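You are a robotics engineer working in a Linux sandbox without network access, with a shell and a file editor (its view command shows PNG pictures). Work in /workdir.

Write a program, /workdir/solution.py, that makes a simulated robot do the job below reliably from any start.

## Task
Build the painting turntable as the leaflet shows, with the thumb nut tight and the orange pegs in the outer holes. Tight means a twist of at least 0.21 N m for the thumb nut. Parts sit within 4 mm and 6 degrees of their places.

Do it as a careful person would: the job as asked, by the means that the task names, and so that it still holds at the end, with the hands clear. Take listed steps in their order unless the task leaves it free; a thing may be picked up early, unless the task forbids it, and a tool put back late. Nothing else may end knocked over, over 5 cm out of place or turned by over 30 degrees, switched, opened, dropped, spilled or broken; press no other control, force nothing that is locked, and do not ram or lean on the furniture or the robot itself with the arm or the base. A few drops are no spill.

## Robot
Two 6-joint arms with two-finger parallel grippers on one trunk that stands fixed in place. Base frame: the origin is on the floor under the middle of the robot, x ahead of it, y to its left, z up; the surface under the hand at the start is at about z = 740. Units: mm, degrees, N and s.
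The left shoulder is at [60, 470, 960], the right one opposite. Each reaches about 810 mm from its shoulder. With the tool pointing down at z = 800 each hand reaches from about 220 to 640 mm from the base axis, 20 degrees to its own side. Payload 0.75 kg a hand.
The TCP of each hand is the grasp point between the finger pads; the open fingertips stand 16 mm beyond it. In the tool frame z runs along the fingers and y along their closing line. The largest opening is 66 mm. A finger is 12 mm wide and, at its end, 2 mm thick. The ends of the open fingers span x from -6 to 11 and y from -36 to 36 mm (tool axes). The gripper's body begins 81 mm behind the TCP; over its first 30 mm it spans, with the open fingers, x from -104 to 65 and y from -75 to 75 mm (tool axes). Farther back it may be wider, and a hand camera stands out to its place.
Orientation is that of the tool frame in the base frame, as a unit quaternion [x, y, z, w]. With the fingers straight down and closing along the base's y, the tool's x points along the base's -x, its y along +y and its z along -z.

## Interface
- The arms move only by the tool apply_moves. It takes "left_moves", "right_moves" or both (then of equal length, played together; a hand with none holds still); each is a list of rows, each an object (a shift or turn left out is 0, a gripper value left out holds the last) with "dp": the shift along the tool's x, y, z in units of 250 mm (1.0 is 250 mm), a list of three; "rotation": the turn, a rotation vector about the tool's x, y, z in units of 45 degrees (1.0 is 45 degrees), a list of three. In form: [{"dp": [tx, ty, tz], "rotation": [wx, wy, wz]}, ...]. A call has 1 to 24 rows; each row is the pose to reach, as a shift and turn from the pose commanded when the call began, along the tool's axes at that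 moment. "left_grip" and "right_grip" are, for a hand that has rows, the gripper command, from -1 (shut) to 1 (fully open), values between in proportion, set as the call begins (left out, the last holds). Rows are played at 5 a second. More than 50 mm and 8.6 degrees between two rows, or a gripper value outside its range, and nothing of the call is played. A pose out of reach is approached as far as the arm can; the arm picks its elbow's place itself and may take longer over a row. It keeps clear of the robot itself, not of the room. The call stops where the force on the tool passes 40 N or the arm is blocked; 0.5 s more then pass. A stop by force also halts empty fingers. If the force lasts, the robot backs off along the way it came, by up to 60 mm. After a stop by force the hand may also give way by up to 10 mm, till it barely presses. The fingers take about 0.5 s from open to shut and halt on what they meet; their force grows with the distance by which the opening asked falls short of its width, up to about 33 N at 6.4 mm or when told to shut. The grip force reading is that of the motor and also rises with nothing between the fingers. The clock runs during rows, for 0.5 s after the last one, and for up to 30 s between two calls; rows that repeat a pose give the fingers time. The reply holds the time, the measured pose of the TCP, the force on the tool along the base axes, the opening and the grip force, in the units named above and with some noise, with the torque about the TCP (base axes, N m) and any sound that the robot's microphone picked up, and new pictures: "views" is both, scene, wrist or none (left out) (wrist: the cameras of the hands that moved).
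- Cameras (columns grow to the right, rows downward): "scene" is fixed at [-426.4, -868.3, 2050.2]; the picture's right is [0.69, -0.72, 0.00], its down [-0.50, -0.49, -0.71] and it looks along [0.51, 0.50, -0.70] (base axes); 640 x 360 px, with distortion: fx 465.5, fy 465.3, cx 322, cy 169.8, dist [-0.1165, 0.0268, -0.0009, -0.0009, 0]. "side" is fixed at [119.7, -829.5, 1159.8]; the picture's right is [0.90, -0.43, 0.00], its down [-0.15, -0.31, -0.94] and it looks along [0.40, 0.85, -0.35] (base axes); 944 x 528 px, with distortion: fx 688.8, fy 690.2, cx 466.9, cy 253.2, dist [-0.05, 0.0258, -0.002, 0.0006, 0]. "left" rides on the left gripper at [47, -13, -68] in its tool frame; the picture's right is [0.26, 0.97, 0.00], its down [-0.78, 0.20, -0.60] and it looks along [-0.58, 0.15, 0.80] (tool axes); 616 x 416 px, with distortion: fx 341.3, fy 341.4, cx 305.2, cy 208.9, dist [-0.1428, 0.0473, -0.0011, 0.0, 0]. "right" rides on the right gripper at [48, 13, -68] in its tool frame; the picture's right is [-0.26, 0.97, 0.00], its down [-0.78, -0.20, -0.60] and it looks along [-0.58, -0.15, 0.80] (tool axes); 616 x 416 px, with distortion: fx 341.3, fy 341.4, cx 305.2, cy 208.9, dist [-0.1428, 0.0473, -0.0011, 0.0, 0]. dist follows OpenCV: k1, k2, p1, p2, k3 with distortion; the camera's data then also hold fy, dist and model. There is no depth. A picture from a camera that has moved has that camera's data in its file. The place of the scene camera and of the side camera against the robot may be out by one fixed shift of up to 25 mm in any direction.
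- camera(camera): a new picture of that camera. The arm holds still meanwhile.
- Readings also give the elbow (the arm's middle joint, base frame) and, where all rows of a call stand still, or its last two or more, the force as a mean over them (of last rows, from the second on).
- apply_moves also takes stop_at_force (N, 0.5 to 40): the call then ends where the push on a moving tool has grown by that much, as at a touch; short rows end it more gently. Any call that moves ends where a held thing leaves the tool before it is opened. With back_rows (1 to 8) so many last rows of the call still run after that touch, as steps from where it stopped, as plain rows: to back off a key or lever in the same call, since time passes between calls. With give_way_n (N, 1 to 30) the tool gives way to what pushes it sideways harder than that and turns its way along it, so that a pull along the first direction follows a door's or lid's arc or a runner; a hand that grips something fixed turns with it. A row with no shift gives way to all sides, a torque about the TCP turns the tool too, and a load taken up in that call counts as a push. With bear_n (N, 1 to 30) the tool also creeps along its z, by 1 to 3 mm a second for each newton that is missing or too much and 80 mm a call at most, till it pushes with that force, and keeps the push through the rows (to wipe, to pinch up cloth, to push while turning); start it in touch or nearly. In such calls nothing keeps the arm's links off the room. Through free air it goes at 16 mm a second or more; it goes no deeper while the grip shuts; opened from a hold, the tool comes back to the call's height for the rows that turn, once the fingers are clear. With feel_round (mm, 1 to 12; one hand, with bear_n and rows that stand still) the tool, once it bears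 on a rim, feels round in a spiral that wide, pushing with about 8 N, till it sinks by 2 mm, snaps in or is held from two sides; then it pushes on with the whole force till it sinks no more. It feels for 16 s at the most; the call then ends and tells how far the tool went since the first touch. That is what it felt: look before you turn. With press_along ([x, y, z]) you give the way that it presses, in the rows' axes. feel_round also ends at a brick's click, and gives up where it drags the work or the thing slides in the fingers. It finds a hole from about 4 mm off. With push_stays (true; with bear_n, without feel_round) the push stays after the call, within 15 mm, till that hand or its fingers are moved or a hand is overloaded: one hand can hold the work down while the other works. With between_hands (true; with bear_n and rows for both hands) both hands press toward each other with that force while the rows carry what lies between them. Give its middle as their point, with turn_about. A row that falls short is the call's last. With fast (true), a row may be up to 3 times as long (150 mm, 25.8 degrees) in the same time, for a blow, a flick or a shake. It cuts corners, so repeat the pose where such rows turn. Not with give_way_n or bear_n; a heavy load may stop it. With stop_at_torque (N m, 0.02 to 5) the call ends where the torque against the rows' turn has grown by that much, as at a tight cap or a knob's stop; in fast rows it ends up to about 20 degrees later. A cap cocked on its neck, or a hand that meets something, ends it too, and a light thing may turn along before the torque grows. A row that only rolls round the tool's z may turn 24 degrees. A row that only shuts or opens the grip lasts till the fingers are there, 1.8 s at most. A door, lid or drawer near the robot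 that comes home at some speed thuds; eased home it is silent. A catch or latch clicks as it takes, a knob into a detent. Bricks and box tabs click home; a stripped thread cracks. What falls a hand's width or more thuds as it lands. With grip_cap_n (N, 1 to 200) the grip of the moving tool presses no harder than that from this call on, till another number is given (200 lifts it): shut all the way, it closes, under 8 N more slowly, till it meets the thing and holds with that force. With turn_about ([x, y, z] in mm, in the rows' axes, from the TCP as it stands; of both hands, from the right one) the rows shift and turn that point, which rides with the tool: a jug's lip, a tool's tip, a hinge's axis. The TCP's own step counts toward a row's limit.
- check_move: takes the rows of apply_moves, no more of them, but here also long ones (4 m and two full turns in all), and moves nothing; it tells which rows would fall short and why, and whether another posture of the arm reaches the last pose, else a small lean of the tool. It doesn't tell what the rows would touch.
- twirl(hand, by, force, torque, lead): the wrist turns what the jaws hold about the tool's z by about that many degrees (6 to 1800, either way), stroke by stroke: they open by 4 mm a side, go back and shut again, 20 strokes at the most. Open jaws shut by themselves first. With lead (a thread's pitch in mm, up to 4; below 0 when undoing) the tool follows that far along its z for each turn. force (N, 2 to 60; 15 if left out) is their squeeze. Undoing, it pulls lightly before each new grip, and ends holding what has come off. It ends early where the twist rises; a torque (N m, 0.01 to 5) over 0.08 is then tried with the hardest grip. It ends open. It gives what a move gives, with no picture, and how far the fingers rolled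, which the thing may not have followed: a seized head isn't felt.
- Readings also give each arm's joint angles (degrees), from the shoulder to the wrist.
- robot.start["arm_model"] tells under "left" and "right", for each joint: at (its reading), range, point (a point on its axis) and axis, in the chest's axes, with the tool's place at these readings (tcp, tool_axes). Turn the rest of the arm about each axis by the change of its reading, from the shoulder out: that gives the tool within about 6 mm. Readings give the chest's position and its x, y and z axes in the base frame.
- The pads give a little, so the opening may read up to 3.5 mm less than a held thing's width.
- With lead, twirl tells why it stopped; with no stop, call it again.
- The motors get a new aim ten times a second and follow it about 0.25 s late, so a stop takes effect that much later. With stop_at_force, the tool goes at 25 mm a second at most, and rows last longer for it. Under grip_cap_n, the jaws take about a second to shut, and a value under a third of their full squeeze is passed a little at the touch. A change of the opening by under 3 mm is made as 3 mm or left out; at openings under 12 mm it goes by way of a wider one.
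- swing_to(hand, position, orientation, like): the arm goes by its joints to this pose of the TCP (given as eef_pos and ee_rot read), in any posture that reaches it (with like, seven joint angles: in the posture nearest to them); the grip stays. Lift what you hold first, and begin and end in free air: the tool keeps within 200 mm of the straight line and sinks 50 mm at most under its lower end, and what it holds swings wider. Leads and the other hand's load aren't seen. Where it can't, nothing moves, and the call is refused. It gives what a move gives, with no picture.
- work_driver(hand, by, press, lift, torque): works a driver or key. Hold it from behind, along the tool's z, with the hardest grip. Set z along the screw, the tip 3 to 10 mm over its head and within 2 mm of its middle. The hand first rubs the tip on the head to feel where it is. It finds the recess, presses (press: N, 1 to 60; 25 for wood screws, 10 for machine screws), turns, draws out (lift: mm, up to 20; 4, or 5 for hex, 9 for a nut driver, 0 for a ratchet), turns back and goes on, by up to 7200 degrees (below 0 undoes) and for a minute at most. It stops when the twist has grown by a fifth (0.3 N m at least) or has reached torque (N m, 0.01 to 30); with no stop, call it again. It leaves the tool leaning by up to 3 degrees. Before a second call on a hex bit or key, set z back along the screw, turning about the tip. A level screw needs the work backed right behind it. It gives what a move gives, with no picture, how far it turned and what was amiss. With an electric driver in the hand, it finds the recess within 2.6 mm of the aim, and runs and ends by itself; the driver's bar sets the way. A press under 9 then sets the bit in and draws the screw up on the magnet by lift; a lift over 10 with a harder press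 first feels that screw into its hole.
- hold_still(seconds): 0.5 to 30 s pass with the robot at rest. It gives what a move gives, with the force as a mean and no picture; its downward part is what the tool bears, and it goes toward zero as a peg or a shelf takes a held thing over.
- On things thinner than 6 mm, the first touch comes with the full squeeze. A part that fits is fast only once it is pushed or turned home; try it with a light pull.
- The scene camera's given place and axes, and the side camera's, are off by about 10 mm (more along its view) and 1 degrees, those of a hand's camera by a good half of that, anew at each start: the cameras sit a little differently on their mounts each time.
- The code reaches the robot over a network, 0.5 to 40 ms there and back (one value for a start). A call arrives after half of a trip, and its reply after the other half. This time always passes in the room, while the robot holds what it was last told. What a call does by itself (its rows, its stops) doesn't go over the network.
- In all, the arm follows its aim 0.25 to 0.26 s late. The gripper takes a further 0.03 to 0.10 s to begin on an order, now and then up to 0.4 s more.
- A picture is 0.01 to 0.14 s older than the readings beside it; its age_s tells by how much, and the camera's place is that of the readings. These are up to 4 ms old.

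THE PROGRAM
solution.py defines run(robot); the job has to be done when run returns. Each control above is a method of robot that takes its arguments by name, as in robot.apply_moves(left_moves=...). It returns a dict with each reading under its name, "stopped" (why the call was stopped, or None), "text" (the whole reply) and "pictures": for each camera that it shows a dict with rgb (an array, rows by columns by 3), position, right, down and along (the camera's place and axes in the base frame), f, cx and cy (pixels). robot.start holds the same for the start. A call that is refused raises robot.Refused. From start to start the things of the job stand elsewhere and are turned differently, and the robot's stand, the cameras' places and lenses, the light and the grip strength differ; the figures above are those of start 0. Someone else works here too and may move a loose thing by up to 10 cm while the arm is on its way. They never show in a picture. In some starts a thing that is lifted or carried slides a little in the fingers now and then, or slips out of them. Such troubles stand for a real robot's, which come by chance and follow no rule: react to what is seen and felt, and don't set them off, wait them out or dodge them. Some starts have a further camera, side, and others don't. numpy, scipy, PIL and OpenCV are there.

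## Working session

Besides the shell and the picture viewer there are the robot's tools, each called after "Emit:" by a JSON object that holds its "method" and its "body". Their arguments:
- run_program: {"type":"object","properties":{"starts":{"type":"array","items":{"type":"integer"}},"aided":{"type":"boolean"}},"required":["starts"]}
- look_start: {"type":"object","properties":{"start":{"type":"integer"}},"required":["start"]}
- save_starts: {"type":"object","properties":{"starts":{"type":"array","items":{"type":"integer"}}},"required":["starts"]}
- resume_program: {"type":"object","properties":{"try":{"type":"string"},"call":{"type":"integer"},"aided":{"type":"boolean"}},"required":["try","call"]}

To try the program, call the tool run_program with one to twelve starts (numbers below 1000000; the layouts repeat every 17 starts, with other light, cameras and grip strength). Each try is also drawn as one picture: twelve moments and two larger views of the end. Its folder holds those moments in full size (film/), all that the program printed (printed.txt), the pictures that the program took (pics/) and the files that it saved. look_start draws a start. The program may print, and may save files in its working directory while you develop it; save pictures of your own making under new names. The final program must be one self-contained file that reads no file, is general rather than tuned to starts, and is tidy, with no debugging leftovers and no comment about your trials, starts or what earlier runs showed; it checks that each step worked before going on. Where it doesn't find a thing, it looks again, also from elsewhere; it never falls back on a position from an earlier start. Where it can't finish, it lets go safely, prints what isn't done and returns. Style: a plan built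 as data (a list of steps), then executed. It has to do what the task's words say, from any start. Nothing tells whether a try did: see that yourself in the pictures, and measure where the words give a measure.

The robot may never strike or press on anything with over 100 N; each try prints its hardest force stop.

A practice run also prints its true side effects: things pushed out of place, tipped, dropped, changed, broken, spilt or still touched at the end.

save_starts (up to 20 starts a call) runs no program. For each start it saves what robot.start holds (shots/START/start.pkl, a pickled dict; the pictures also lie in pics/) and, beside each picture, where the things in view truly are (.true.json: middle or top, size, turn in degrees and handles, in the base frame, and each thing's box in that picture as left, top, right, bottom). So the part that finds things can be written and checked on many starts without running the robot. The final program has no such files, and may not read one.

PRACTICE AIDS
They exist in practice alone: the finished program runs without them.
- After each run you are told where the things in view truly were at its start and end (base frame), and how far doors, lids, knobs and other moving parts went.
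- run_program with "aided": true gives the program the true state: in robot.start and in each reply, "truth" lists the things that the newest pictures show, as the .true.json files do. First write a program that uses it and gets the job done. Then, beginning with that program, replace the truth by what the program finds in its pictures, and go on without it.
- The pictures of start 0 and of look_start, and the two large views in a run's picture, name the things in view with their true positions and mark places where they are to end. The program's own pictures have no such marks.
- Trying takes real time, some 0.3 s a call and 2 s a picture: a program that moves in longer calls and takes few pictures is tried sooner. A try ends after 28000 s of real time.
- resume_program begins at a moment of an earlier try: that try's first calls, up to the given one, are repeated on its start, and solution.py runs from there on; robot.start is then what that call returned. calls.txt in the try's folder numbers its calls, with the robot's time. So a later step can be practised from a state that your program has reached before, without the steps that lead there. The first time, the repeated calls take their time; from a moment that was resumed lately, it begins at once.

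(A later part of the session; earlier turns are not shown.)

```bash
cd /workdir; cat src/g_handling.py
```

```text
# ---------------------------------------------------------------- handling things

PINCH = np.array([2.4, 0.0, 13.0])
TILTS = (0, 12, -12, 24, -24, 36, -36, 46, -46, 56, -56)
HOVER = 50.0
SURVEY = {'right': [(320, -40), (330, -260), (330, -470), (560, -480), (720, -440), (720, -240), (540, -260)],
          'left': [(680, 250), (700, 400), (560, 320), (430, 390), (430, 200)]}


def hold_at(spot, tilt):
    """The tool's pose in a part's axes, with its lowest corner at the spot's height."""
    rise = 2.8 * np.cos(np.radians(tilt)) + 5.0 * abs(np.sin(np.radians(tilt)))
    return spot @ shift(z=rise) @ turn('y', tilt) @ DOWN @ shift(*-PINCH)


def view_pose(arm, point, azimuth, slant, distance, roll):
    """The tool's pose from which the camera looks at a point."""
    camera = (shift(*point) @ turn('z', -arm.sign * azimuth) @ turn('y', -slant) @ DOWN
              @ turn('z', 90 - arm.sign * roll) @ shift(z=-distance))
    return camera @ inv(arm.mount)


@dataclass
class Load:
    thing: Thing
    pose: np.ndarray   # in the tool's axes
    width: float       # the opening that was read when it was taken


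@dataclass
class Grasp:
    cost: float
    tool: np.ndarray
    opening: float


class Hands:
    """Moves the arms clear of things, and takes and sets down parts."""

    def __init__(self, robot):
        self.robot = robot
        self.arms = {side: Arm(robot, side) for side in ('right', 'left')}
        self.bench = Bench()

    def other(self, arm):
        return self.arms['left' if arm.side == 'right' else 'right']

    # -- getting about

    def room(self, arm, pose):
        """How near the hand and its load come to anything at this pose."""
        bodies, without = [(hand_shape(round(arm.width)), pose)], ()
        if arm.load:
            bodies.append((arm.load.thing.shape, pose @ arm.load.pose))
            without = (arm.load.thing,)
        return min(min(self.bench.clearance(shape, place, without), put(place, shape.skin)[:, 2].min() - TABLE)
                   for shape, place in bodies)

    def raised(self, arm, pose, height):
        """Joint angles above a pose, drawn toward the shoulder as far as the reach needs."""
        lowest = at(pose)[2] - 16
        if arm.load:
            lowest = min(lowest, put(pose @ arm.load.pose, arm.load.thing.shape.skin)[:, 2].min())
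        pose = lifted(pose, max(0.0, height - lowest))
        inward = unit((arm.shoulder - at(pose)) * (1, 1, 0))
        for distance in range(0, 200, 8):
            joints = arm.joints_for(shift(*inward * distance) @ pose, slack=4.0)
            if joints is not None:
                return joints
        return arm.joints_for(self.rest_pose(arm))

    def travel(self, arm, pose):
        """Goes to a pose by the lowest way that keeps well clear of everything."""
        goal = arm.joints_for(pose, slack=1.5)
        if goal is None:
            raise Trouble('a place is out of reach')
        enough = min(25.0, 0.85 * self.room(arm, arm.pose), 0.85 * self.room(arm, pose))
        best = -np.inf, None
        for height in (0, 800, 870, 900, 950):
            ends = [self.raised(arm, end, height) for end in (arm.pose, pose)]
            legs = [(arm.joints, ends[0], 20.0), (*ends, 42.0), (ends[1], goal, 20.0)]
            legs = [leg for leg in legs if np.abs(leg[1] - leg[0]).max() > 0.05] or legs[-1:]
            spare = min(self.room(arm, arm.pose_at(joints))
                        - (25.0 if norm(at(arm.pose_at(joints)) - at(pose)) > 60
                           and norm(at(arm.pose_at(joints)) - at(arm.pose)) > 60 and pace > 20 else enough)
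                        for start, end, pace in legs for joints in arm.rows_to(start, end, 25.0))
            if spare > best[0]:
                best = spare, legs
            if spare >= 0:
                break
        note('  travel', arm.side, height, round(best[0], 1), round(enough, 1))  # dbg
        if best[0] < -20:
            raise Trouble('there is no free way for the %s hand' % arm.side)
        arm.follow([leg[1] for leg in best[1]], [leg[2] for leg in best[1]])

    def rest_pose(self, arm):
        point = np.array([250, arm.sign * 440, 1020])
        return shift(*point) @ turn('z', bearing_of(point - arm.shoulder)) @ DOWN

    def park(self, arm):
        if norm(at(arm.pose) - at(self.rest_pose(arm))) > 30:
            self.travel(arm, self.rest_pose(arm))

    def views_of(self, arm, point, distance):
        """Reachable poses from which to look at a point, each from another side."""
        radial = -arm.sign * bearing_of(point - arm.shoulder)
        for swing, least, roll in ((0, 0, 150), (50, 25, 60), (-50, 25, 150), (0, 35, 0), (110, 20, -90)):
            for slant in range(least, 61, 5):
                pose = view_pose(arm, point, radial + swing, slant, distance, roll)
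                if arm.joints_for(pose, slack=-2.0) is not None and self.room(arm, pose) > 20:
                    yield pose
                    break

    def lookout(self, arm, tool, clear):
        """A pose a little back from a grasp, with a good view of it."""
        pose = lifted(tool, clear + 5) @ shift(z=-25)
        return pose if arm.joints_for(pose) is not None and self.room(arm, pose) > 10 else lifted(tool, HOVER)

    def look_from(self, arm, pose):
        self.travel(arm, pose)
        return arm.look()

    # -- choosing grasps

    def rate(self, arm, tool, width, without, rise=HOVER):
        """The cost of opening or shutting the fingers at this pose, and the best opening."""
        joints = [arm.joints_for(lifted(tool, height), slack=-2.0) for height in (0, rise)]
        if joints[0] is None or joints[1] is None or abs(tool[2, 1]) > 0.06:
            return None
        if np.abs(joints[1] - joints[0]).max() > 40:
            return None
        strain = (max(0, 45 - joints[1][2]) / 8 + max(0, 40 - min(joints[0][4], joints[1][4])) / 6
                  + abs(joints[0][5]) / 400)
        best = None
        for spare in (22, 12):
            opening = min(round(width + spare), round(WIDEST))
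            hand = hand_shape(opening)
            gap = min(self.bench.clearance(hand, lifted(tool, height), without) for height in (4, 20, rise))
            gap = min(gap, put(tool, hand.skin[hand.skin[:, 2] < -10])[:, 2].min() - TABLE)
            cost = strain + 25 / max(gap, 0.1) + 10 / spare
            if gap > 2.0 and (best is None or cost < best.cost):
                best = Grasp(cost, tool, opening)
            if gap > 8:
                break
        return best

    def cheapest(self, arm, tools, width, without, rise=HOVER):
        rated = [self.rate(arm, tool, width, without, rise) for tool in tools]
        return min(filter(None, rated), key=lambda grasp: grasp.cost, default=None)

    def choose_grasp(self, arm, thing, places, tilts=TILTS, rise=HOVER):
        """The best way to take a thing so that it can be let go at one of the places."""
        kind, best = thing.kind, None
        for tilt in tilts:
            if best and abs(tilt) / 8 + 3 > best.cost:
                break
            for spot in kind.spots:
                hold = hold_at(spot, tilt)
                if hold[2, 2] * places[0][2, 2] > 0:
                    continue
                take = self.cheapest(arm, [thing.pose @ same @ hold for same in kind.alike],
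                                     kind.width, (thing,))
                leave = take and self.cheapest(arm, [place @ hold for place in places], kind.width, (thing,), rise)
                if leave:
                    take.cost += leave.cost + abs(tilt) / 8
                    if best is None or take.cost < best.cost:
                        best = take
        return best

    # -- finding things

    def missing(self, side):
        return [kind for kind in KINDS.values() if kind.side == side
                and sum(thing.shape is kind.shape for thing in self.bench.things) < kind.count]

    def survey(self, arm):
        """Looks the arm's side of the table over until all its parts are known."""
        pictures = []
        for sweep in range(3):
            for x, y in SURVEY[arm.side]:
                views = list(self.views_of(arm, np.array([x, y, TABLE + 10]), 340))
                if views:
                    pictures.append(self.look_from(arm, views[sweep % len(views)]))
            for _ in range(2):
                doubtful = [spot for kind in self.missing(arm.side) for spot in find(kind, pictures, self.bench)[:2]]
                if not self.missing(arm.side):
                    return
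                for spot in doubtful:
                    for pose in list(self.views_of(arm, spot, 200))[sweep:sweep + 2]:
                        pictures.append(self.look_from(arm, pose))
            pictures = pictures[-10:]
        note('missing', [kind.shape.name for kind in self.missing(arm.side)])  # dbg

    def see_again(self, thing, pictures, half):
        """Measures a resting thing anew; False if it is not there."""
        others = self.bench.solids(thing)
        fit = examine(thing.shape, [thing.pose], pictures, others, half)
        note('  see', thing.shape.name, fit, 'moved', (at(fit.pose) - at(thing.pose)).round(1))  # dbg
        snap('see ' + thing.shape.name, pictures[-1], [(thing.shape, fit.pose)], others)  # dbg
        if fit.good(0.45, 0.15, 0.3):
            thing.pose = fit.pose
        return fit.good(0.45, 0.15, 0.3)

    def lose(self, thing):
        """Forgets where a part was, looks for it, and gives up the present try."""
        self.bench.things.remove(thing)
        self.survey(self.arms[thing.kind.side])
        raise Trouble('the %s was not where it had been' % thing.shape.name)

    # -- taking and letting go

    def take(self, arm, thing, places, tilts=TILTS, rise=HOVER):
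        """Takes a part in a way that lets it be brought to one of the places."""
        for _ in range(3):
            grasp = self.choose_grasp(arm, thing, places, tilts, rise)
            if grasp is None:
                raise Trouble('there is no way to take the %s' % thing.shape.name)
            hold, before = inv(thing.pose) @ grasp.tool, thing.pose
            note('  grasp', thing.shape.name, thing.pose, 'tool', grasp.tool, 'cost', grasp.cost, 'opening', grasp.opening)  # dbg
            clear = thing.shape.points_at(thing.pose)[:, 2].max() - put(grasp.tool, PINCH)[2] + 8
            arm.grip(grasp.opening + 20)
            pictures = [self.look_from(arm, self.lookout(arm, grasp.tool, clear))]
            if not self.see_again(thing, pictures, 10):
                self.lose(thing)
            if norm(at(thing.pose) - at(before)) < 8:
                break
        arm.settle(lifted(thing.pose @ hold, clear), 1.0)
        if not self.see_again(thing, pictures + [arm.look()], 4):
            self.lose(thing)
        arm.grip(grasp.opening)
        arm.peck(thing.pose @ hold, clear - 8)
        error = step_of(inv(arm.pose) @ thing.pose @ hold)
        arm.grip(0)
        note('  shut', arm.width, arm.reply[arm.side + '_gripper_force'], 'error', error)  # dbg
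        if not -4.5 < arm.width - thing.kind.width < 2.5 or arm.width < 0.8:
            self.let_go(arm, grasp.opening)
            self.lose(thing)
        arm.load = Load(thing, motion(error * (1, 0, 1, 0, 1, 0)) @ inv(hold), arm.width)
        self.rise(arm, 40)
        self.see_load(arm, arm.look())

    def rise(self, arm, height):
        start = arm.pose
        arm.goal = arm.joints.copy()
        for share, learn in ((0.2, 0.0), (0.55, 0.3), (1.0, 0.3)):
            arm.steer(lifted(start, share * height), learn)

    def see_load(self, arm, picture):
        """Measures how the part sits between the fingers, where it may slide and swing."""
        load, shape = arm.load, arm.load.thing.shape
        pivot, pose = picture.tool @ shift(*PINCH), picture.tool @ load.pose
        doubt = [1.5, 0.3, 1.0, 0.5, 2, 0.5]
        fit = refine([(picture, shape)], pose, doubt, pivot=pivot, reach=1.2)
        swung = [pivot @ turn('y', angle) @ inv(pivot) @ pose for angle in spread(18, 6)]
        found, _ = seek(shape, swung, [picture], grid(x=(6, 1), z=(8, 1), ry=(3, 1.5)), 1.0, pivot=pivot)
        other = refine([(picture, shape)], found, doubt, pivot=pivot, reach=1.0)
        note('  load', shape.name, fit, 'change', step_of(inv(pivot) @ fit.pose @ inv(pose) @ pivot), 'or', other.match, step_of(inv(pivot) @ other.pose @ inv(pose) @ pivot).round(1), 'width', arm.width)  # dbg
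        if other.match > fit.match + 0.12:
            fit = other
        snap('load ' + shape.name, picture, [(shape, fit.pose)])  # dbg
        if fit.good(0.45, 0.05, 0.2):
            load.pose = inv(picture.tool) @ fit.pose

    def let_go(self, arm, opening):
        """Opens the fingers and draws them straight up."""
        if arm.load:
            arm.load.thing.pose = arm.pose @ arm.load.pose
        arm.load = None
        arm.grip(opening)
        self.rise(arm, 40)

    def best_place(self, arm, places, rise=HOVER):
        """Of these poses for the load, the one that the hand has most room for."""
        thing = arm.load.thing
        grasp = self.cheapest(arm, [place @ inv(arm.load.pose) for place in places], thing.kind.width, (thing,), rise)
        if grasp is None:
            raise Trouble('the %s cannot be brought to its place' % thing.shape.name)
        return grasp.tool @ arm.load.pose, grasp.opening

    def set_down(self, arm, places):
        place, opening = self.best_place(arm, places)
        tool, thing = place @ inv(arm.load.pose), arm.load.thing
        self.travel(arm, lifted(tool, 25))
        arm.settle(lifted(tool, 7), 1.2)
        arm.peck(lifted(tool, -2), 5)
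        self.let_go(arm, opening)
        thing.pose = place
        self.see_again(thing, [arm.look()], 6)
```

```bash
cd /workdir; cat src/h_building.py src/i_fitting.py
```

```text
# ---------------------------------------------------------------- getting ready

# Views of the base: azimuth, slant, distance and the camera's roll.
FAR_VIEWS = [(30, 40, 340, 0), (20, 58, 380, 30), (0, 45, 300, 0), (80, 30, 300, 150), (140, 15, 230, -90),
             (100, 45, 300, -90), (60, 45, 380, -90), (60, 15, 230, -90), (-20, 45, 380, 120)]
NEAR_VIEWS = [(60, 20, 260, 0), (60, 5, 230, 150), (120, 30, 230, -90), (0, 30, 230, 60), (60, 10, 230, -90)]
WORK_X, WORK_YAW = 328.0, -7.0
LIFT = 9.0


class Preparer(Hands):
    """Calibrates the hands, finds the parts and brings the base into reach."""

    def __init__(self, robot):
        super().__init__(robot)
        self.calibration = Calibration(list(self.arms.values()))
        self.calibration.new_place(self.bench.base.pose)

    def use(self, side):
        arm = self.arms[side]
        self.park(self.other(arm))
        return arm

    # -- calibrating

    def look_at_base(self, arm, views, swings):
        pictures, swings = [], list(swings)
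        for view in views:
            pose = view_pose(arm, at(self.bench.base.pose), *view)
            if arm.joints_for(pose) is not None and self.room(arm, pose) > 20:
                pictures.append(self.look_from(arm, pose))
                if arm.side not in self.calibration.sightings:
                    arm.grip(30)
                    self.calibration.see_fingers([pictures[-1], arm.look()])
                    arm.grip(WIDEST)
                fit = self.calibration.see_base(pictures[-1], swings[0])
                note('  base', arm.side, view, fit)  # dbg
                if fit.good(0.6, 0.25) and swings[1:]:
                    swings.pop(0)
                self.bench.move_base(self.calibration.base())
        for picture in pictures:
            if not self.calibration.agrees(picture):
                self.calibration.see_base(picture, 1.0)
        self.bench.move_base(self.calibration.base())
        note('calibrated', arm.side, self.bench.base.pose, arm.offsets, np.sqrt((self.calibration.misses(self.calibration.values) ** 2).mean(1)))  # dbg
        if sum(map(self.calibration.agrees, pictures)) < 3:
            raise Trouble('the %s camera does not find the base' % arm.side)
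        return pictures

    def calibrate(self):
        pictures = []
        for side in self.arms:
            own = self.look_at_base(self.use(side), FAR_VIEWS, (14, 8, 6, 6, 4, 3))
            self.calibration.see_fingers(own)
            self.calibration.see_white(own)
            pictures += own
        for picture in pictures:
            picture.place()
        self.bench.move_base(self.calibration.base())
        self.bench.things.append(Thing(LEAFLET, find_leaflet(pictures, self.bench).pose))

    def find_parts(self):
        for side in ('left', 'right'):
            self.survey(self.use(side))
        panels = sorted(self.bench.loose(PANEL), key=lambda panel: at(panel.pose)[1])
        middle = np.mean([at(panel.pose) for panel in panels], 0)
        self.bench.things.append(Thing(RACK, shift(*middle[:2], TABLE) @ turn('z', yaw_of(panels[0].pose))))
        for thing in self.bench.things: note('thing', thing.shape.name, thing.pose)  # dbg

    # -- moving the base

    def way_gap(self, thing, way):
        """How near a thing lies to the way that the base is slid along."""
        points = thing.shape.points_at(thing.pose) * (1, 1, 0)
        return min(BASE.gap_to(put(inv(pose), points) * (1, 1, 0) - UP) for pose in way)

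    def plan_way(self):
        """Poses of the base from where it is to where both arms reach all of it."""
        start = self.bench.base.pose
        fixed = [thing for thing in self.bench.things if thing.shape in (RACK, PANEL, POST)]
        for y in range(45, -21, -5):
            goal = shift(WORK_X, y, at(start)[2]) @ turn('z', WORK_YAW)
            bend = shift(min(at(start)[0], WORK_X + 90), min(at(start)[1], y), at(start)[2])
            way = [between(a, b, share) for a, b in ((start, bend), (bend, goal))
                   for share in np.linspace(0, 1, int(norm(at(b) - at(a)) / 7) + 2)[1:]]
            if all(self.way_gap(thing, way[::-2]) > min(12, self.way_gap(thing, [start]) - 1) for thing in fixed):
                break
        return way

    def free_places(self, arm, thing):
        """Poses for a thing, resting as it does, on a free spot near the arm."""
        level = turn('z', -yaw_of(thing.pose)) @ shift(*-thing.middle * (1, 1, 0)) @ thing.pose
        spots = [shift(x, arm.sign * y) for x in range(270, 500, 25) for y in range(175, 480, 25)]
        around = block_shape('', (-45, 45), (-45, 45), (0, 30), 15.0)

        def worth(spot):
            gap = self.bench.clearance(around, lifted(spot, TABLE), (thing,))
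            return gap - norm(at(spot)[:2] - (380, arm.sign * 250)) / 30
        spot = max(spots, key=worth)
        return [spot @ yaw @ level for yaw in ROUND]

    def move_aside(self, arm, thing, places):
        self.take(arm, thing, places)
        self.set_down(arm, places)

    def clear_way(self):
        way = self.plan_way()
        note('way', way[-1])  # dbg
        for thing in list(self.bench.things):
            if thing.shape in (BEARING, HUB, NUT, PEG, CROSS_ARM):
                if self.way_gap(thing, way) < min(18, self.way_gap(thing, [self.bench.base.pose]) - 2):
                    arm = self.use('right')
                    self.move_aside(arm, thing, self.free_places(arm, thing))

    def draw_base(self):
        """Takes the base by its pin, bears most of its weight and slides it nearer."""
        arm, base, way = self.use('right'), self.bench.base, self.plan_way()
        start, width = base.pose, 10
        best = np.inf, None
        for tilt, yaw in itertools.product(range(12, 58, 4), range(-15, 90, 8)):
            hold, cost = turn('z', yaw) @ hold_at(shift(z=5), -tilt), tilt / 8
            for pose in [start] + way[::-6]:
                grasp = cost < best[0] and self.rate(arm, pose @ hold, width, (base,))
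                cost = max(cost, tilt / 8 + grasp.cost) if grasp else np.inf
            best = min(best, (cost, hold), key=lambda entry: entry[0])
        hold = best[1]
        if hold is None:
            raise Trouble('the pin of the base is out of reach')
        note('hold', start @ hold)  # dbg
        arm.grip(width + 24)
        self.travel(arm, lifted(start @ hold, HOVER))
        arm.settle(lifted(start @ hold, PIN_HEIGHT), 1.0)
        arm.peck(start @ hold, PIN_HEIGHT - 8)
        arm.grip(0)
        note('  shut', arm.width)  # dbg
        taken, pin = arm.pose, put(inv(arm.pose), at(start) + UP * 10)
        pull = unit(at(way[-1]) - at(start)) * 2.5
        for share in (0.5, 1.0):
            arm.steer(taken, force=share * (pull + UP * LIFT))
        for pose in way + way[-1:] * 3:
            for _ in range(6):
                here = put(arm.pose, pin) * (1, 1, 0)
                lag = at(pose) * (1, 1, 0) - here
                twist = wrap(yaw_of(pose) - yaw_of(arm.pose @ inv(taken) @ start))
                note('    drag', here, lag, twist, (arm.command - arm.joints).round(1), arm.force, arm.width, put(arm.pose, pin)[2])  # dbg
                arm.tug(shift(*here + 0.6 * lag) @ turn('z', 0.4 * twist) @ shift(*-here) @ arm.pose)
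                if norm(lag) < 14:
                    break
            else:
                raise Trouble('the base does not slide')
        arm.relax()
        yaw = yaw_of(arm.pose @ inv(taken) @ start)
        self.bench.move_base(shift(*put(arm.pose, pin)[:2], at(start)[2]) @ turn('z', yaw))
        note('dragged', base.pose)  # dbg
        self.let_go(arm, width + 24)

    def measure_base(self):
        self.calibration.new_place(self.bench.base.pose)
        for side, swings in (('right', (14, 3, 2)), ('left', (4, 2))):
            arm = self.use(side)
            arm.grip(WIDEST)
            self.look_at_base(arm, NEAR_VIEWS, swings)


# ---------------------------------------------------------------- building

HELD_YAW = 105.0
HOPS = [(*(0.9 * np.sqrt(n) * np.array([np.cos(2.4 * n), np.sin(2.4 * n)])), 0) for n in range(14)]


@dataclass(eq=False)
class Seat:
    """Where a part belongs."""
    part: Shape
    pose: np.ndarray   # in the axes of the base or, for what the hub carries, of the hub
    host: Shape        # what it goes onto
    mouth: float       # how far above its place it begins to enter
    tilts: tuple = TILTS


class Builder(Preparer):
    """Fits the parts."""

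    def place_of(self, seat):
        frame = self.bench.fitted(HUB)[0] if seat.host in TURNING else self.bench.base
        return frame.pose @ seat.pose

    def host_of(self, seat):
        point = at(self.place_of(seat))
        return min(self.bench.fitted(seat.host), key=lambda host: host.shape.gap_to(put(inv(host.pose), [point])))

    def fetch(self, arm, thing, places, tilts, rise):
        """Takes a part for one of the places, by way of a free spot if need be."""
        if self.choose_grasp(arm, thing, places, tilts, rise) is None:
            spots = [spot for spot in self.free_places(arm, thing)[::2]
                     if self.choose_grasp(arm, Thing(thing.shape, spot), places, tilts, rise)]
            self.move_aside(arm, thing, spots)
        self.take(arm, thing, places, tilts, rise)

    def see_host(self, arm, seat, picture):
        """Measures what the load goes onto; returns how far the seat seems out of its place."""
        host, load = self.host_of(seat), arm.load
        others = np.r_[self.bench.solids(host, load.thing), load.thing.shape.solids_at(picture.tool @ load.pose)]
        if host.shape in TURNING:
            axis = self.bench.base.pose
            pose, _ = seek(host.shape, [host.pose], [picture], grid(rz=(8, 0.5), x=(1, 1), y=(1, 1)), 1.0, others, axis)
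            fit = refine([(picture, host.shape)], pose, [1, 1, 1, 0.3, 0.3, 3], others, axis, 1.5)
            note('  spin', wrap(yaw_of(fit.pose) - yaw_of(host.pose)))  # dbg
            self.bench.spin(wrap(yaw_of(fit.pose) - yaw_of(host.pose)))
        pivot = shift(*at(self.place_of(seat)))
        fit = refine([(picture, host.shape)], host.pose, [1.5, 1.5, 0.6, 0.2, 0.2, 0.4], others, pivot, 2.0)
        note('  host', host.shape.name, fit, 'change', step_of(inv(pivot) @ fit.pose @ inv(host.pose) @ pivot))  # dbg
        snap('host', picture, [(host.shape, fit.pose)], others)  # dbg
        return fit.pose @ inv(host.pose) if fit.good(0.45, 0.03, 0.2) else np.eye(4)

    def insert(self, arm, seat, same):
        """Lowers the load into its seat."""
        thing, mouth = arm.load.thing, seat.mouth
        self.travel(arm, lifted(self.place_of(seat) @ same @ inv(arm.load.pose), mouth + 20))
        picture = arm.look()
        self.see_load(arm, picture)
        place = self.see_host(arm, seat, picture) @ self.place_of(seat) @ same
        tool = place @ inv(arm.load.pose)
        points = thing.shape.points_at(place)
        foot = put(inv(tool), np.r_[points.mean(0)[:2], points[:, 2].min()])
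        arm.settle(lifted(tool, mouth + 5), 0.5, foot)
        picture = arm.look()  # dbg
        self.see_host(arm, seat, picture)  # dbg
        height = mouth - 6
        for hop in HOPS:
            aim = shift(*hop) @ tool
            arm.peck(lifted(aim, height), 3)
            if arm.miss(aim, foot)[2] < height + 3:
                break
            note('  blocked at', arm.miss(aim, foot), hop)  # dbg
            arm.steer(lifted(aim, mouth + 6))
        else:
            raise Trouble('the %s does not go in' % thing.shape.name)
        self.see_load(arm, arm.look())  # dbg
        while arm.miss(aim, foot)[2] < height + 3 and height > -12:
            height -= 5
            arm.steer(lifted(aim, height))
        arm.steer(lifted(aim, arm.miss(aim, foot)[2] - 1), force=-UP * 8)
        left = arm.miss(aim, foot)[2]
        self.see_load(arm, arm.look())  # dbg
        note('  lowered', thing.shape.name, 'left', left, 'mouth', mouth, 'at', inv(place) @ arm.pose @ arm.load.pose)  # dbg
        arm.steer(lifted(aim, left - 1))

    def bring(self, seat):
        """Takes a part and puts it into its seat, without letting go."""
        kind, upside = KINDS[seat.part], seat.pose[2, 2]
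        arm = self.use(kind.side)
        things = [thing for thing in self.bench.loose(seat.part) if thing.pose[2, 2] * upside > -0.5]
        thing = min(things, key=lambda thing: norm(at(thing.pose) - arm.shoulder))
        places = [self.place_of(seat) @ same for same in kind.alike]
        self.fetch(arm, thing, places, seat.tilts, seat.mouth + 22)
        place, opening = self.best_place(arm, places, seat.mouth + 22)
        same = inv(self.place_of(seat)) @ place
        self.insert(arm, seat, same)
        return arm, opening

    def fit(self, seat):
        arm, opening = self.bring(seat)
        thing = arm.load.thing
        self.let_go(arm, opening)
        thing.pose, thing.fitted = self.place_of(seat), True
        self.see_again(thing, [arm.look()], 3)
        note('fitted', thing.shape.name, inv(self.place_of(seat)) @ thing.pose)  # dbg
        thing.pose = self.place_of(seat)

    # -- the cross and its nut

    def see_cross(self, picture, swing):
        """Measures how the cross is turned."""
        upper, axis = self.bench.fitted(CROSS_ARM)[-1], self.bench.base.pose
        others = self.bench.solids(*[thing for thing in self.bench.things if thing.shape in (CROSS_ARM, PEG)])
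        turned = [axis @ turn('z', angle) @ inv(axis) @ upper.pose for angle in spread(swing, 4)]
        pose, _ = seek(CROSS_ARM, turned, [picture], grid(rz=(2, 1), x=(2, 1), y=(2, 1)), 1.0, others, axis)
        fit = refine([(picture, CROSS_ARM)], pose, [1, 1, 1, 0.3, 0.3, 3], others, axis, 1.5)
        note('  cross', fit)  # dbg
        snap('cross', picture, [(CROSS_ARM, fit.pose)], others)  # dbg
        if not fit.good():
            raise Trouble('the cross is not seen')
        self.bench.spin(wrap(yaw_of(fit.pose) - yaw_of(upper.pose)))
        return fit.pose

    def turn_cross(self, yaw, within):
        """Turns the cross until one of its arms points this way."""
        arm, upper, axis = self.use('right'), self.bench.fitted(CROSS_ARM)[-1], self.bench.base.pose
        arm.grip(WIDEST)
        for _ in range(4):
            self.see_cross(self.look_from(arm, next(self.views_of(arm, at(upper.pose), 200))), 90)
            angle = wrap(yaw - yaw_of(upper.pose), 90)
            if abs(angle) < within:
                return
            swings = [axis @ turn('z', share * angle) @ inv(axis) for share in np.linspace(0, 1, 5)]
            grasp = self.choose_grasp(arm, upper, [swings[-1] @ upper.pose @ same for same in CROSS_ARMS.alike])
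            tool = lifted(grasp.tool, 3)
            arm.grip(grasp.opening)
            self.travel(arm, lifted(tool, 45))
            arm.settle(lifted(tool, 25), 1.0)
            arm.peck(tool, 15)
            arm.grip(0)
            for swing in swings[1:]:
                arm.steer(swing @ tool, 0.3)
            self.bench.spin(angle)
            self.let_go(arm, grasp.opening)
        raise Trouble('the cross does not turn')

    def hold_cross(self):
        """The left hand takes the end of a cross arm, so that the hub cannot turn."""
        arm = self.use('left')
        hub = self.bench.fitted(HUB)[0]
        end = hub.pose @ turn('z', 90 * round((HELD_YAW - yaw_of(hub.pose)) / 90)) @ shift(z=HUB_BODY)
        tool = end @ hold_at(shift(74, 0, 2.5), 60)
        arm.grip(44)
        self.travel(arm, lifted(tool, 45))
        arm.settle(lifted(tool, 22), 1.0)
        picture = arm.look()  # dbg
        snap('hold', picture, [(thing.shape, thing.pose) for thing in self.bench.fitted(CROSS_ARM)])  # dbg
        arm.peck(tool, 14)
        arm.grip(0)
        note('  holds', arm.width, arm.joints)  # dbg
        self.bench.things.append(Thing(hand_shape(22), arm.pose))


# ---------------------------------------------------------------- the plan

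SOCKET_DEPTH = 20.0
CROSS_TOP = HUB_BODY + ARM_HEIGHT
STUD = HUB_HEIGHT - HUB_BODY
PLAN = [
    ('calibrate the hands', Builder.calibrate),
    ('find the parts', Builder.find_parts),
    ('clear the way of the base', Builder.clear_way),
    ('draw the base nearer', Builder.draw_base),
    ('measure the base', Builder.measure_base),
    ('fit the bearing', Builder.fit, Seat(BEARING, shift(), BASE, PIN_HEIGHT)),
    ('fit the hub', Builder.fit, Seat(HUB, shift(z=BEARING_HEIGHT), BASE, PIN_HEIGHT - BEARING_HEIGHT)),
    ('fit the lower cross arm', Builder.fit, Seat(CROSS_ARM, shift(z=HUB_BODY), HUB, STUD)),
    ('fit the upper cross arm', Builder.fit, Seat(CROSS_ARM, shift(z=HUB_BODY) @ turn('z', 90) @ FLIPPED, HUB, STUD - 6)),
]
```

```bash
cd /workdir; cat dev/runner.py dev/hooks.py dev/off.py dev/dbg.py build.py; cat tmp/s1.py; ls dev tmp runs | head -150
```

```text
import os
os.environ.setdefault('OMP_NUM_THREADS','1'); os.environ.setdefault('OPENBLAS_NUM_THREADS','1')
import sys,pickle,time,json,traceback,io
import sol
from sol import *
cv2.setNumThreads(1)
class Proxy:
    def __init__(s,robot): s.r=robot; s.start=robot.start; s.Refused=robot.Refused
    def __getattr__(s,name):
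        f=getattr(s.r,name)
        def g(**k):
            sol.CALLS[0]+=1; r=f(**k)
            t=r.get('text','')
            for l in t.splitlines():
                if any(w in l.lower() for w in ('sound','heard','stopped','reach','slid','left the')): note('!!',l[:200])
            return r
        return g
SHARED={'shape:'+s.name:s for s in list(KINDS)+[BASE,LEAFLET,RACK,STAND,hand_shape(22)]}
class P(pickle.Pickler):
    def persistent_id(s,o):
        if isinstance(o,Proxy): return 'robot'
        if isinstance(o,Shape): return 'shape:'+o.name
def load(f,robot):
    class U(pickle.Unpickler):
        def persistent_load(s,i): return robot if i=='robot' else SHARED[i]
    return U(open(f,'rb')).load()
def save(b,f):
    for a in b.arms.values(): a.reply={k:v for k,v in a.reply.items() if k!='pictures'}
    P(open(f,'wb')).dump(b)
def run(robot):
    cfg=json.load(open('/workdir/dev/cfg.json')); robot=Proxy(robot); sol.LOG[0]=open('log.txt','w'); t0=time.time()
    first=0
    if cfg.get('state'):
        b=load(cfg['state'],robot); first,sol.CALLS[0]=map(int,os.path.basename(cfg['state'])[:-4].split('_')[1:])
        for t in cfg.get('do',[]): exec(t,dict(vars(sol),b=b))
    else: b=Builder(robot)
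    if cfg.get('script'):
        exec(open(cfg['script']).read(),dict(vars(sol),b=b,robot=robot,save=save)); return
    for i in range(first,min(len(PLAN),cfg.get('last',99))):
        note('=== step',i,PLAN[i][0],'wall %.0f cpu %.0f'%(time.time()-t0,time.process_time()))
        try: PLAN[i][1](b,*PLAN[i][2:])
        except Exception: note(traceback.format_exc()); print('failed in step',i,traceback.format_exc()[-600:]); return
        save(b,'state_%d_%d.pkl'%(i+1,sol.CALLS[0]))
    print('done wall %.0f cpu %.0f calls %d'%(time.time()-t0,time.process_time(),sol.CALLS[0]))
import os as _os, time as _time
np.set_printoptions(suppress=True,precision=2,linewidth=200)
LOG=[None]; CALLS=[0]; SHOTS=[0]
def _fmt(x):
    if isinstance(x,Fit): return '[%s m%.2f s%.2f t%.2f]'%(_fmt(x.pose),x.match,x.seen,x.tint)
    if isinstance(x,np.ndarray) and x.shape==(4,4): return '(%.1f %.1f %.1f y%.1f l%.1f)'%(*at(x),yaw_of(x),lean_of(x))
    if isinstance(x,(float,np.floating)): return '%.2f'%x
    return str(x)
def note(*a):
    if LOG[0]: LOG[0].write('%4d '%CALLS[0]+' '.join(map(_fmt,a))+'\n'); LOG[0].flush()
def trace(arm,pose,learn,force):
    e=arm.miss(pose); r=pose[:3,:3]@step_of(inv(pose)@arm.pose)[3:]
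    note('      .',arm.side[0],'z%.1f'%at(pose)[2],'e',e.round(1),'r',r.round(1),'dq',(arm.joints-arm.goal).round(2),'tr',(arm.command-arm.joints).round(1),'F',arm.force.round(0),'' if learn else 'hold',np.array(force).round(0) if np.any(force) else '')
def snap(name,p,items,others=None):
    if not LOG[0]: return
    im=cv2.resize((255*(p.rgb[...,::-1]/255.)**.7).astype('u1'),None,fx=2,fy=2,interpolation=cv2.INTER_CUBIC)
    for (shape,pose),col in zip(items,[(0,0,255),(255,255,0),(255,0,255)]*5):
        si=Sight(p,shape,pose,NO_SOLIDS if others is None else others)
        for u in p.project(put(pose,si.edges[:,:3])):
            u=u*2+.5; cv2.circle(im,(int(u[0]*16),int(u[1]*16)),20,col,-1,cv2.LINE_AA,4)
    cv2.putText(im,'%d %s'%(CALLS[0],name),(5,25),0,.9,(0,255,255),2)
    _os.makedirs('snaps',exist_ok=True); cv2.imwrite('snaps/%04d_%s.jpg'%(CALLS[0],name.replace(' ','_')),im)
    import copy,pickle as _pk
    q=copy.copy(p); q.arm=copy.copy(p.arm); q.arm.robot=None; q.arm.reply=None; q.arm.load=None
    _pk.dump((q,[(sh.name,po) for sh,po in items],others),open('snaps/%04d_%s.pkl'%(CALLS[0],name.replace(' ','_')),'wb'))
import os
os.environ.setdefault('OMP_NUM_THREADS','1'); os.environ.setdefault('OPENBLAS_NUM_THREADS','1')
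import sys; sys.path.insert(0,'/workdir/dev')
from dbg import *
import runner,sol
sol.LOG[0]=None
def state(f): return runner.load(f,None)
def snapload(f):
    p,items,others=pickle.load(open(f,'rb')); return p,[(SHAPES[n],po) for n,po in items],others
def rect(p,pose,half=(20,20),s=15,grid=5,g=.5):
    xs=(np.arange(2*half[0]*s)+.5)/s-half[0]; ys=half[1]-(np.arange(2*half[1]*s)+.5)/s
    pts=np.dstack(np.meshgrid(xs,ys,[0.])); u=p.project(put(pose,pts)).astype('f4')
    im=cv2.remap(bgr(p,g),u[...,0],u[...,1],cv2.INTER_CUBIC)
    for x in np.arange(-200,200,grid):
        for y in np.arange(-200,200,grid):
            c=(int((x+half[0])*s),int((half[1]-y)*s))
            cv2.circle(im,c,2 if (x or y) else 4,(0,255,255) if (x%10 or y%10) else (255,0,255),-1)
    return im
import os
os.environ.setdefault('OMP_NUM_THREADS','1'); os.environ.setdefault('OPENBLAS_NUM_THREADS','1')
import sys,pickle,glob,time
from sol import *
from mont import mont
cv2.setNumThreads(1)
np.set_printoptions(suppress=True,precision=2,linewidth=200)
def bgr(p,g=.6): return np.ascontiguousarray((255*(p.rgb[...,::-1]/255.)**g).astype('u1'))
def draw(im,p,shape,pose,col=(0,0,255),others=NO_SOLIDS,s=1,o=(0,0)):
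    si=Sight(p,shape,pose,others)
    for u in p.project(put(pose,si.edges[:,:3])):
        u=(u-o+.5)*s-.5; cv2.circle(im,(int(u[0]*16),int(u[1]*16)),10 if s==1 else 18,col,-1,cv2.LINE_AA,4)
    return im
def maskline(im,p):
    cv2.drawContours(im,cv2.findContours(p.free,1,2)[0],-1,(255,255,0),1); return im
def crop(p,shape,pose,size=300,others=NO_SOLIDS,pad=1.25,text='',dots=True,centre=None,half=None):
    u=p.project(shape.points_at(pose)); u=np.clip(u,0,[616,416]); c=(u.min(0)+u.max(0))/2; h=max(np.ptp(u,axis=0).max()/2*pad,15)
    if centre is not None: c=p.project(np.array(centre,float)); h=half*p.scale(np.array(centre,float))
    s=size/2/h; o=c-h; M=np.array([[s,0,(-o[0]+.5)*s-.5],[0,s,(-o[1]+.5)*s-.5]]); im=cv2.warpAffine(bgr(p),M,(size,size),flags=cv2.INTER_CUBIC)
    if dots: draw(im,p,shape,pose,others=others,s=s+1e-6,o=o)
    cv2.putText(im,text,(2,12),0,.42,(0,255,255),1); return im
DATA={int(f.split('start')[1].split('/')[0]):f for f in sorted(glob.glob('/workdir/runs/01[012]_*/data.pkl'))}
def load(n):
    st,out=pickle.load(open(DATA[n],'rb'))
    class R: start=st
    A={s:Arm(R,s) for s in('right','left')}; P=[]
    for s,t,r in out:
        A[s].read(r); p=Picture(A[s]); p.tag=t; p.truth=r.get('truth',[]); P.append(p)
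    return A,P
def loadc(n):
    A,P=load(n); c=pickle.load(open(f'/workdir/tmp/cal_{n}.pkl','rb'))
    for s,a in A.items(): a.offsets,a.mount=c[s]
    for p in P: p.place()
    C=Calibration(list(A.values())); C.base=lambda: c['base']
    for a in A.values(): C.see_white([p for p in P if p.arm is a and p.tag=='cal'])
    return A,P,c['base']
def truth(n):
    import json
    try: return json.load(open(f'/workdir/shots/{n%17}/pics/000_scene.true.json'))['things']
    except Exception: return []
SH={'ball bearing':BEARING,'turntable hub':HUB,'cross arm':CROSS_ARM,'canvas peg':PEG,'grooved post':POST,'splash panel':PANEL}
def tpose(t):
    h=t['size'][2]
    return shift(*t['centre'])@turn('z',t['yaw'])@turn('x',t['tilt'])@shift(z=-h/2)
def ortho(P,z,xr=(150,900),yr=(-560,540),c=1.5):
    xs,ys=np.arange(xr[1],xr[0],-c),np.arange(yr[1],yr[0],-c)
    pts=np.dstack(np.meshgrid(xs,ys,[z],indexing='ij')).astype('f4'); tot=0; W=1e-9
    for p in P:
        u=p.project(pts); d=pts-at(p.pose); w=(-unit(d)[...,2])**24*sample(p.free,u)
        tot=tot+w[...,None]*sample(bgr(p),u); W=W+w
    im=np.ascontiguousarray((tot/W[...,None]).astype('u1'))
    for x in range(0,1000,100):
        for y in range(-600,600,100): cv2.drawMarker(im,(int((yr[1]-y)/c),int((xr[1]-x)/c)),(0,255,255),0,7 if y else 13)
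    return im

SHAPES={s.name:s for s in list(KINDS)+[BASE,LEAFLET,RACK,STAND]}
def bench_of(n):
    b=Bench(); L=pickle.load(open(f'/workdir/tmp/bench_{n}.pkl','rb')); b.move_base(L[0][1])
    b.things+=[Thing(SHAPES[s],p) for s,p in L[2:]]
    pan=b.loose(PANEL); m=np.mean([at(p.pose) for p in pan],0); b.things.append(Thing(RACK,shift(*m[:2],TABLE)@turn('z',yaw_of(pan[0].pose))))
    return b
def plan_view(things,s=.36,text='',extra=()):
    im=np.full((int(720*s),int(1100*s),3),255,'u1'); col={'red':(0,0,255),'orange':(0,140,255),'wood':(40,120,170),'grey':(110,110,110),'black':(0,0,0),'blue':(255,0,0),None:(0,170,0)}
    for sh,P,c in [(t.shape,t.pose,col[t.shape.colour]) for t in things]+list(extra):
        p=sh.points_at(P); u=np.c_[550-p[:,1],870-p[:,0]]*s
        cv2.polylines(im,[cv2.convexHull((u*16).astype('i4'))],True,c,1,cv2.LINE_AA,4)
    cv2.putText(im,text,(2,12),0,.42,(0,0,0),1); im[-1]=0; im[:,-1]=0; return im
import glob,sys,re
src=''.join(open(f).read() for f in sorted(glob.glob('/workdir/src/[a-z]_*.py')))
open('/workdir/dev/sol.py','w').write(src+'\n\n'+open('/workdir/dev/hooks.py').read())
clean=''.join(l for l in src.splitlines(True) if not l.rstrip().endswith('# dbg'))
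open('/workdir/dev/final.py','w').write(clean)
if 'final' in sys.argv: open('/workdir/solution.py','w').write(clean)
base=b.bench.base.pose
hub=b.bench.fitted(HUB)[0]; hub.pose=base@shift(z=9)@turn('z',1.5)
a1,a2=b.bench.fitted(CROSS_ARM); a1.pose=hub.pose@shift(z=26); a2.pose=a1.pose@turn('z',90)@FLIPPED
b.turn_cross(105,3)
arm=b.use('right'); nut=b.bench.loose(NUT)[0]; nut.pose=nut.pose@turn('z',10)
place=hub.pose@shift(z=38); places=[place@s for s in turns(360,30)]
b.fetch(arm,nut,places,(0,),32)
save(b,'state_9_%d.pkl'%CALLS[0])
b.hold_cross()
save(b,'state_9_%d.pkl'%CALLS[0])
dev:
__pycache__
camu.py
cfg.json
dbg.py
final.py
fit0.py
fit1.py
fit2.py
fit2b.py
hooks.py
kin.py
met.py
mont.py
off.py
probe.py
runner.py
sol.py

runs:
001_start0
003_start3
004_start3
005_start3
006_start3
007_start4
008_start4
009_start3
010_start17
010_start18
011_start19
011_start20
011_start21
011_start22
011_start23
011_start24
011_start25
011_start26
012_start27
012_start28
012_start29
012_start30
012_start31
012_start32
012_start33
012_start34
012_start35
012_start36
012_start40
012_start41
013_start3
013_start5
014_start0
014_start1
014_start2
014_start6
015_start0
015_start1
016_start0
016_start1
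016_start2
017_start0
017_start1
018_start0
018_start1
019_start0
019_start1
019_start2
020_start0
020_start1
021_start0
021_start1
021_start2
022_start3
023_start0
024_start1
024_start2
024_start5
025_start5
026_start5
027_start5
028_start5
029_start5
030_start5
031_start5

tmp:
a.png
b.png
b1.png
bench_17.pkl
bench_18.pkl
bench_19.pkl
bench_20.pkl
bench_21.pkl
bench_22.pkl
bench_23.pkl
bench_24.pkl
bench_25.pkl
bench_26.pkl
bench_27.pkl
bench_28.pkl
bench_29.pkl
bench_30.pkl
bench_31.pkl
bench_32.pkl
bench_33.pkl
bench_34.pkl
bench_35.pkl
bench_36.pkl
bench_40.pkl
bench_41.pkl
c.png
c1.py
c2.py
c3.py
c4.py
c5.py
c6.py
cal3.pkl
cal_17.pkl
cal_18.pkl
cal_19.pkl
cal_20.pkl
cal_21.pkl
cal_22.pkl
cal_23.pkl
cal_24.pkl
cal_25.pkl
cal_26.pkl
cal_27.pkl
cal_28.pkl
cal_29.pkl
cal_30.pkl
cal_31.pkl
cal_32.pkl
cal_33.pkl
cal_34.pkl
cal_35.pkl
cal_36.pkl
cal_40.pkl
cal_41.pkl
col.pkl
d1.py
d2.py
f1.py
f2.py
fit0.pkl
fit1.pkl
g1.py
```

```bash
cd /workdir; ls; ls tmp | tail -80; ls shots | head -30; cat shots/5/pics/000_scene.true.json | head -c 5000
```

```text
build.py
dev
pics
runs
shots
solution.py
src
start0
tmp
bench_26.pkl
bench_27.pkl
bench_28.pkl
bench_29.pkl
bench_30.pkl
bench_31.pkl
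bench_32.pkl
bench_33.pkl
bench_34.pkl
bench_35.pkl
bench_36.pkl
bench_40.pkl
bench_41.pkl
c.png
c1.py
c2.py
c3.py
c4.py
c5.py
c6.py
cal3.pkl
cal_17.pkl
cal_18.pkl
cal_19.pkl
cal_20.pkl
cal_21.pkl
cal_22.pkl
cal_23.pkl
cal_24.pkl
cal_25.pkl
cal_26.pkl
cal_27.pkl
cal_28.pkl
cal_29.pkl
cal_30.pkl
cal_31.pkl
cal_32.pkl
cal_33.pkl
cal_34.pkl
cal_35.pkl
cal_36.pkl
cal_40.pkl
cal_41.pkl
col.pkl
d1.py
d2.py
f1.py
f2.py
fit0.pkl
fit1.pkl
g1.py
m.jpg
o1.txt
o2.txt
p1.py
p2.py
s1.py
s2.py
t1.py
t10.py
t11.py
t2.py
t3.py
t4.py
t5.py
t6.py
t7.py
t8.py
t9.py
v1.py
w1.py
w2.py
w3.py
x1.py
x2.py
x3.py
x4.py
x5.py
x6.py
x7.py
0
1
10
11
12
13
14
15
16
2
3
4
5
6
7
8
9
{"time_s": 0.0, "things": [{"name": "ball bearing", "centre": [398.0, 79.0, 744.0], "size": [30.0, 30.0, 9.0], "yaw": 139.0, "tilt": 0, "foot_top_z": [740.0, 749.0], "box": [269, 152, 281, 161]}, {"name": "turntable hub", "centre": [290.0, -99.0, 764.0], "size": [58.0, 58.0, 48.0], "yaw": -37.0, "tilt": 0, "foot_top_z": [740.0, 788.0], "box": [221, 191, 248, 217]}, {"name": "cross arm", "centre": [452.0, -211.0, 746.0], "size": [170.0, 22.0, 12.0], "yaw": -19.0, "tilt": 0, "foot_top_z": [740.0, 752.0], "box": [270, 225, 347, 247]}, {"name": "cross arm", "centre": [682.0, -297.0, 746.0], "size": [170.0, 22.0, 12.0], "yaw": -15.0, "tilt": 180, "foot_top_z": [740.0, 752.0], "box": [380, 244, 462, 264]}, {"name": "canvas peg", "centre": [411.0, -319.0, 756.0], "size": [18.0, 18.0, 33.0], "yaw": 104.0, "tilt": 0, "foot_top_z": [740.0, 773.0], "box": [290, 269, 299, 283]}, {"name": "grooved post", "centre": [458.0, 407.0, 788.0], "size": [20.0, 20.0, 96.0], "yaw": -81.0, "tilt": 0, "foot_top_z": [740.0, 836.0], "box": [282, 69, 291, 88]}, {"name": "splash panel", "centre": [471.0, 308.0, 788.0], "size": [188.0, 3.0, 80.0], "yaw":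 11.0, "tilt": 0, "foot_top_z": [748.0, 828.0], "box": [263, 82, 322, 114]}, {"name": "canvas peg", "centre": [418.0, -372.0, 756.0], "size": [18.0, 18.0, 33.0], "yaw": -11.0, "tilt": 0, "foot_top_z": [740.0, 773.0], "box": [296, 294, 306, 306]}, {"name": "grooved post", "centre": [624.0, 318.0, 788.0], "size": [20.0, 20.0, 96.0], "yaw": -72.0, "tilt": 0, "foot_top_z": [740.0, 836.0], "box": [336, 77, 345, 108]}, {"name": "splash panel", "centre": [478.0, 273.0, 788.0], "size": [188.0, 3.0, 80.0], "yaw": 11.0, "tilt": 0, "foot_top_z": [748.0, 828.0], "box": [266, 88, 326, 120]}, {"name": "canvas peg", "centre": [549.0, -140.0, 756.0], "size": [18.0, 18.0, 33.0], "yaw": -7.0, "tilt": 0, "foot_top_z": [740.0, 773.0], "box": [341, 198, 349, 210]}, {"name": "grooved post", "centre": [659.0, 256.0, 788.0], "size": [20.0, 20.0, 96.0], "yaw": -86.0, "tilt": 0, "foot_top_z": [740.0, 836.0], "box": [351, 87, 360, 117]}, {"name": "splash panel", "centre": [485.0, 237.0, 788.0], "size": [188.0, 3.0, 80.0], "yaw": 11.0, "tilt": 0, "foot_top_z": [748.0, 828.0], "box": [268, 93, 330, 127]}, {"name": "canvas peg", "centre": [637.0, -160.0, 756.0], "size": [18.0, 18.0, 33.0], "yaw": -155.0, "tilt": 0, "foot_top_z": [740.0, 773.0], "box": [379, 200, 387, 212]}, {"name": "grooved post", "centre": [654.0, 420.0, 788.0], "size": [20.0, 20.0, 96.0], "yaw": -106.0, "tilt": 0, "foot_top_z": [740.0, 836.0], "box": [340, 63, 347, 92]}, {"name": "splash panel", "centre": [491.0, 202.0, 788.0], "size": [188.0, 3.0, 80.0], "yaw": 11.0, "tilt": 0, "foot_top_z": [748.0, 828.0], "box": [271, 99, 333, 133]}]}
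```

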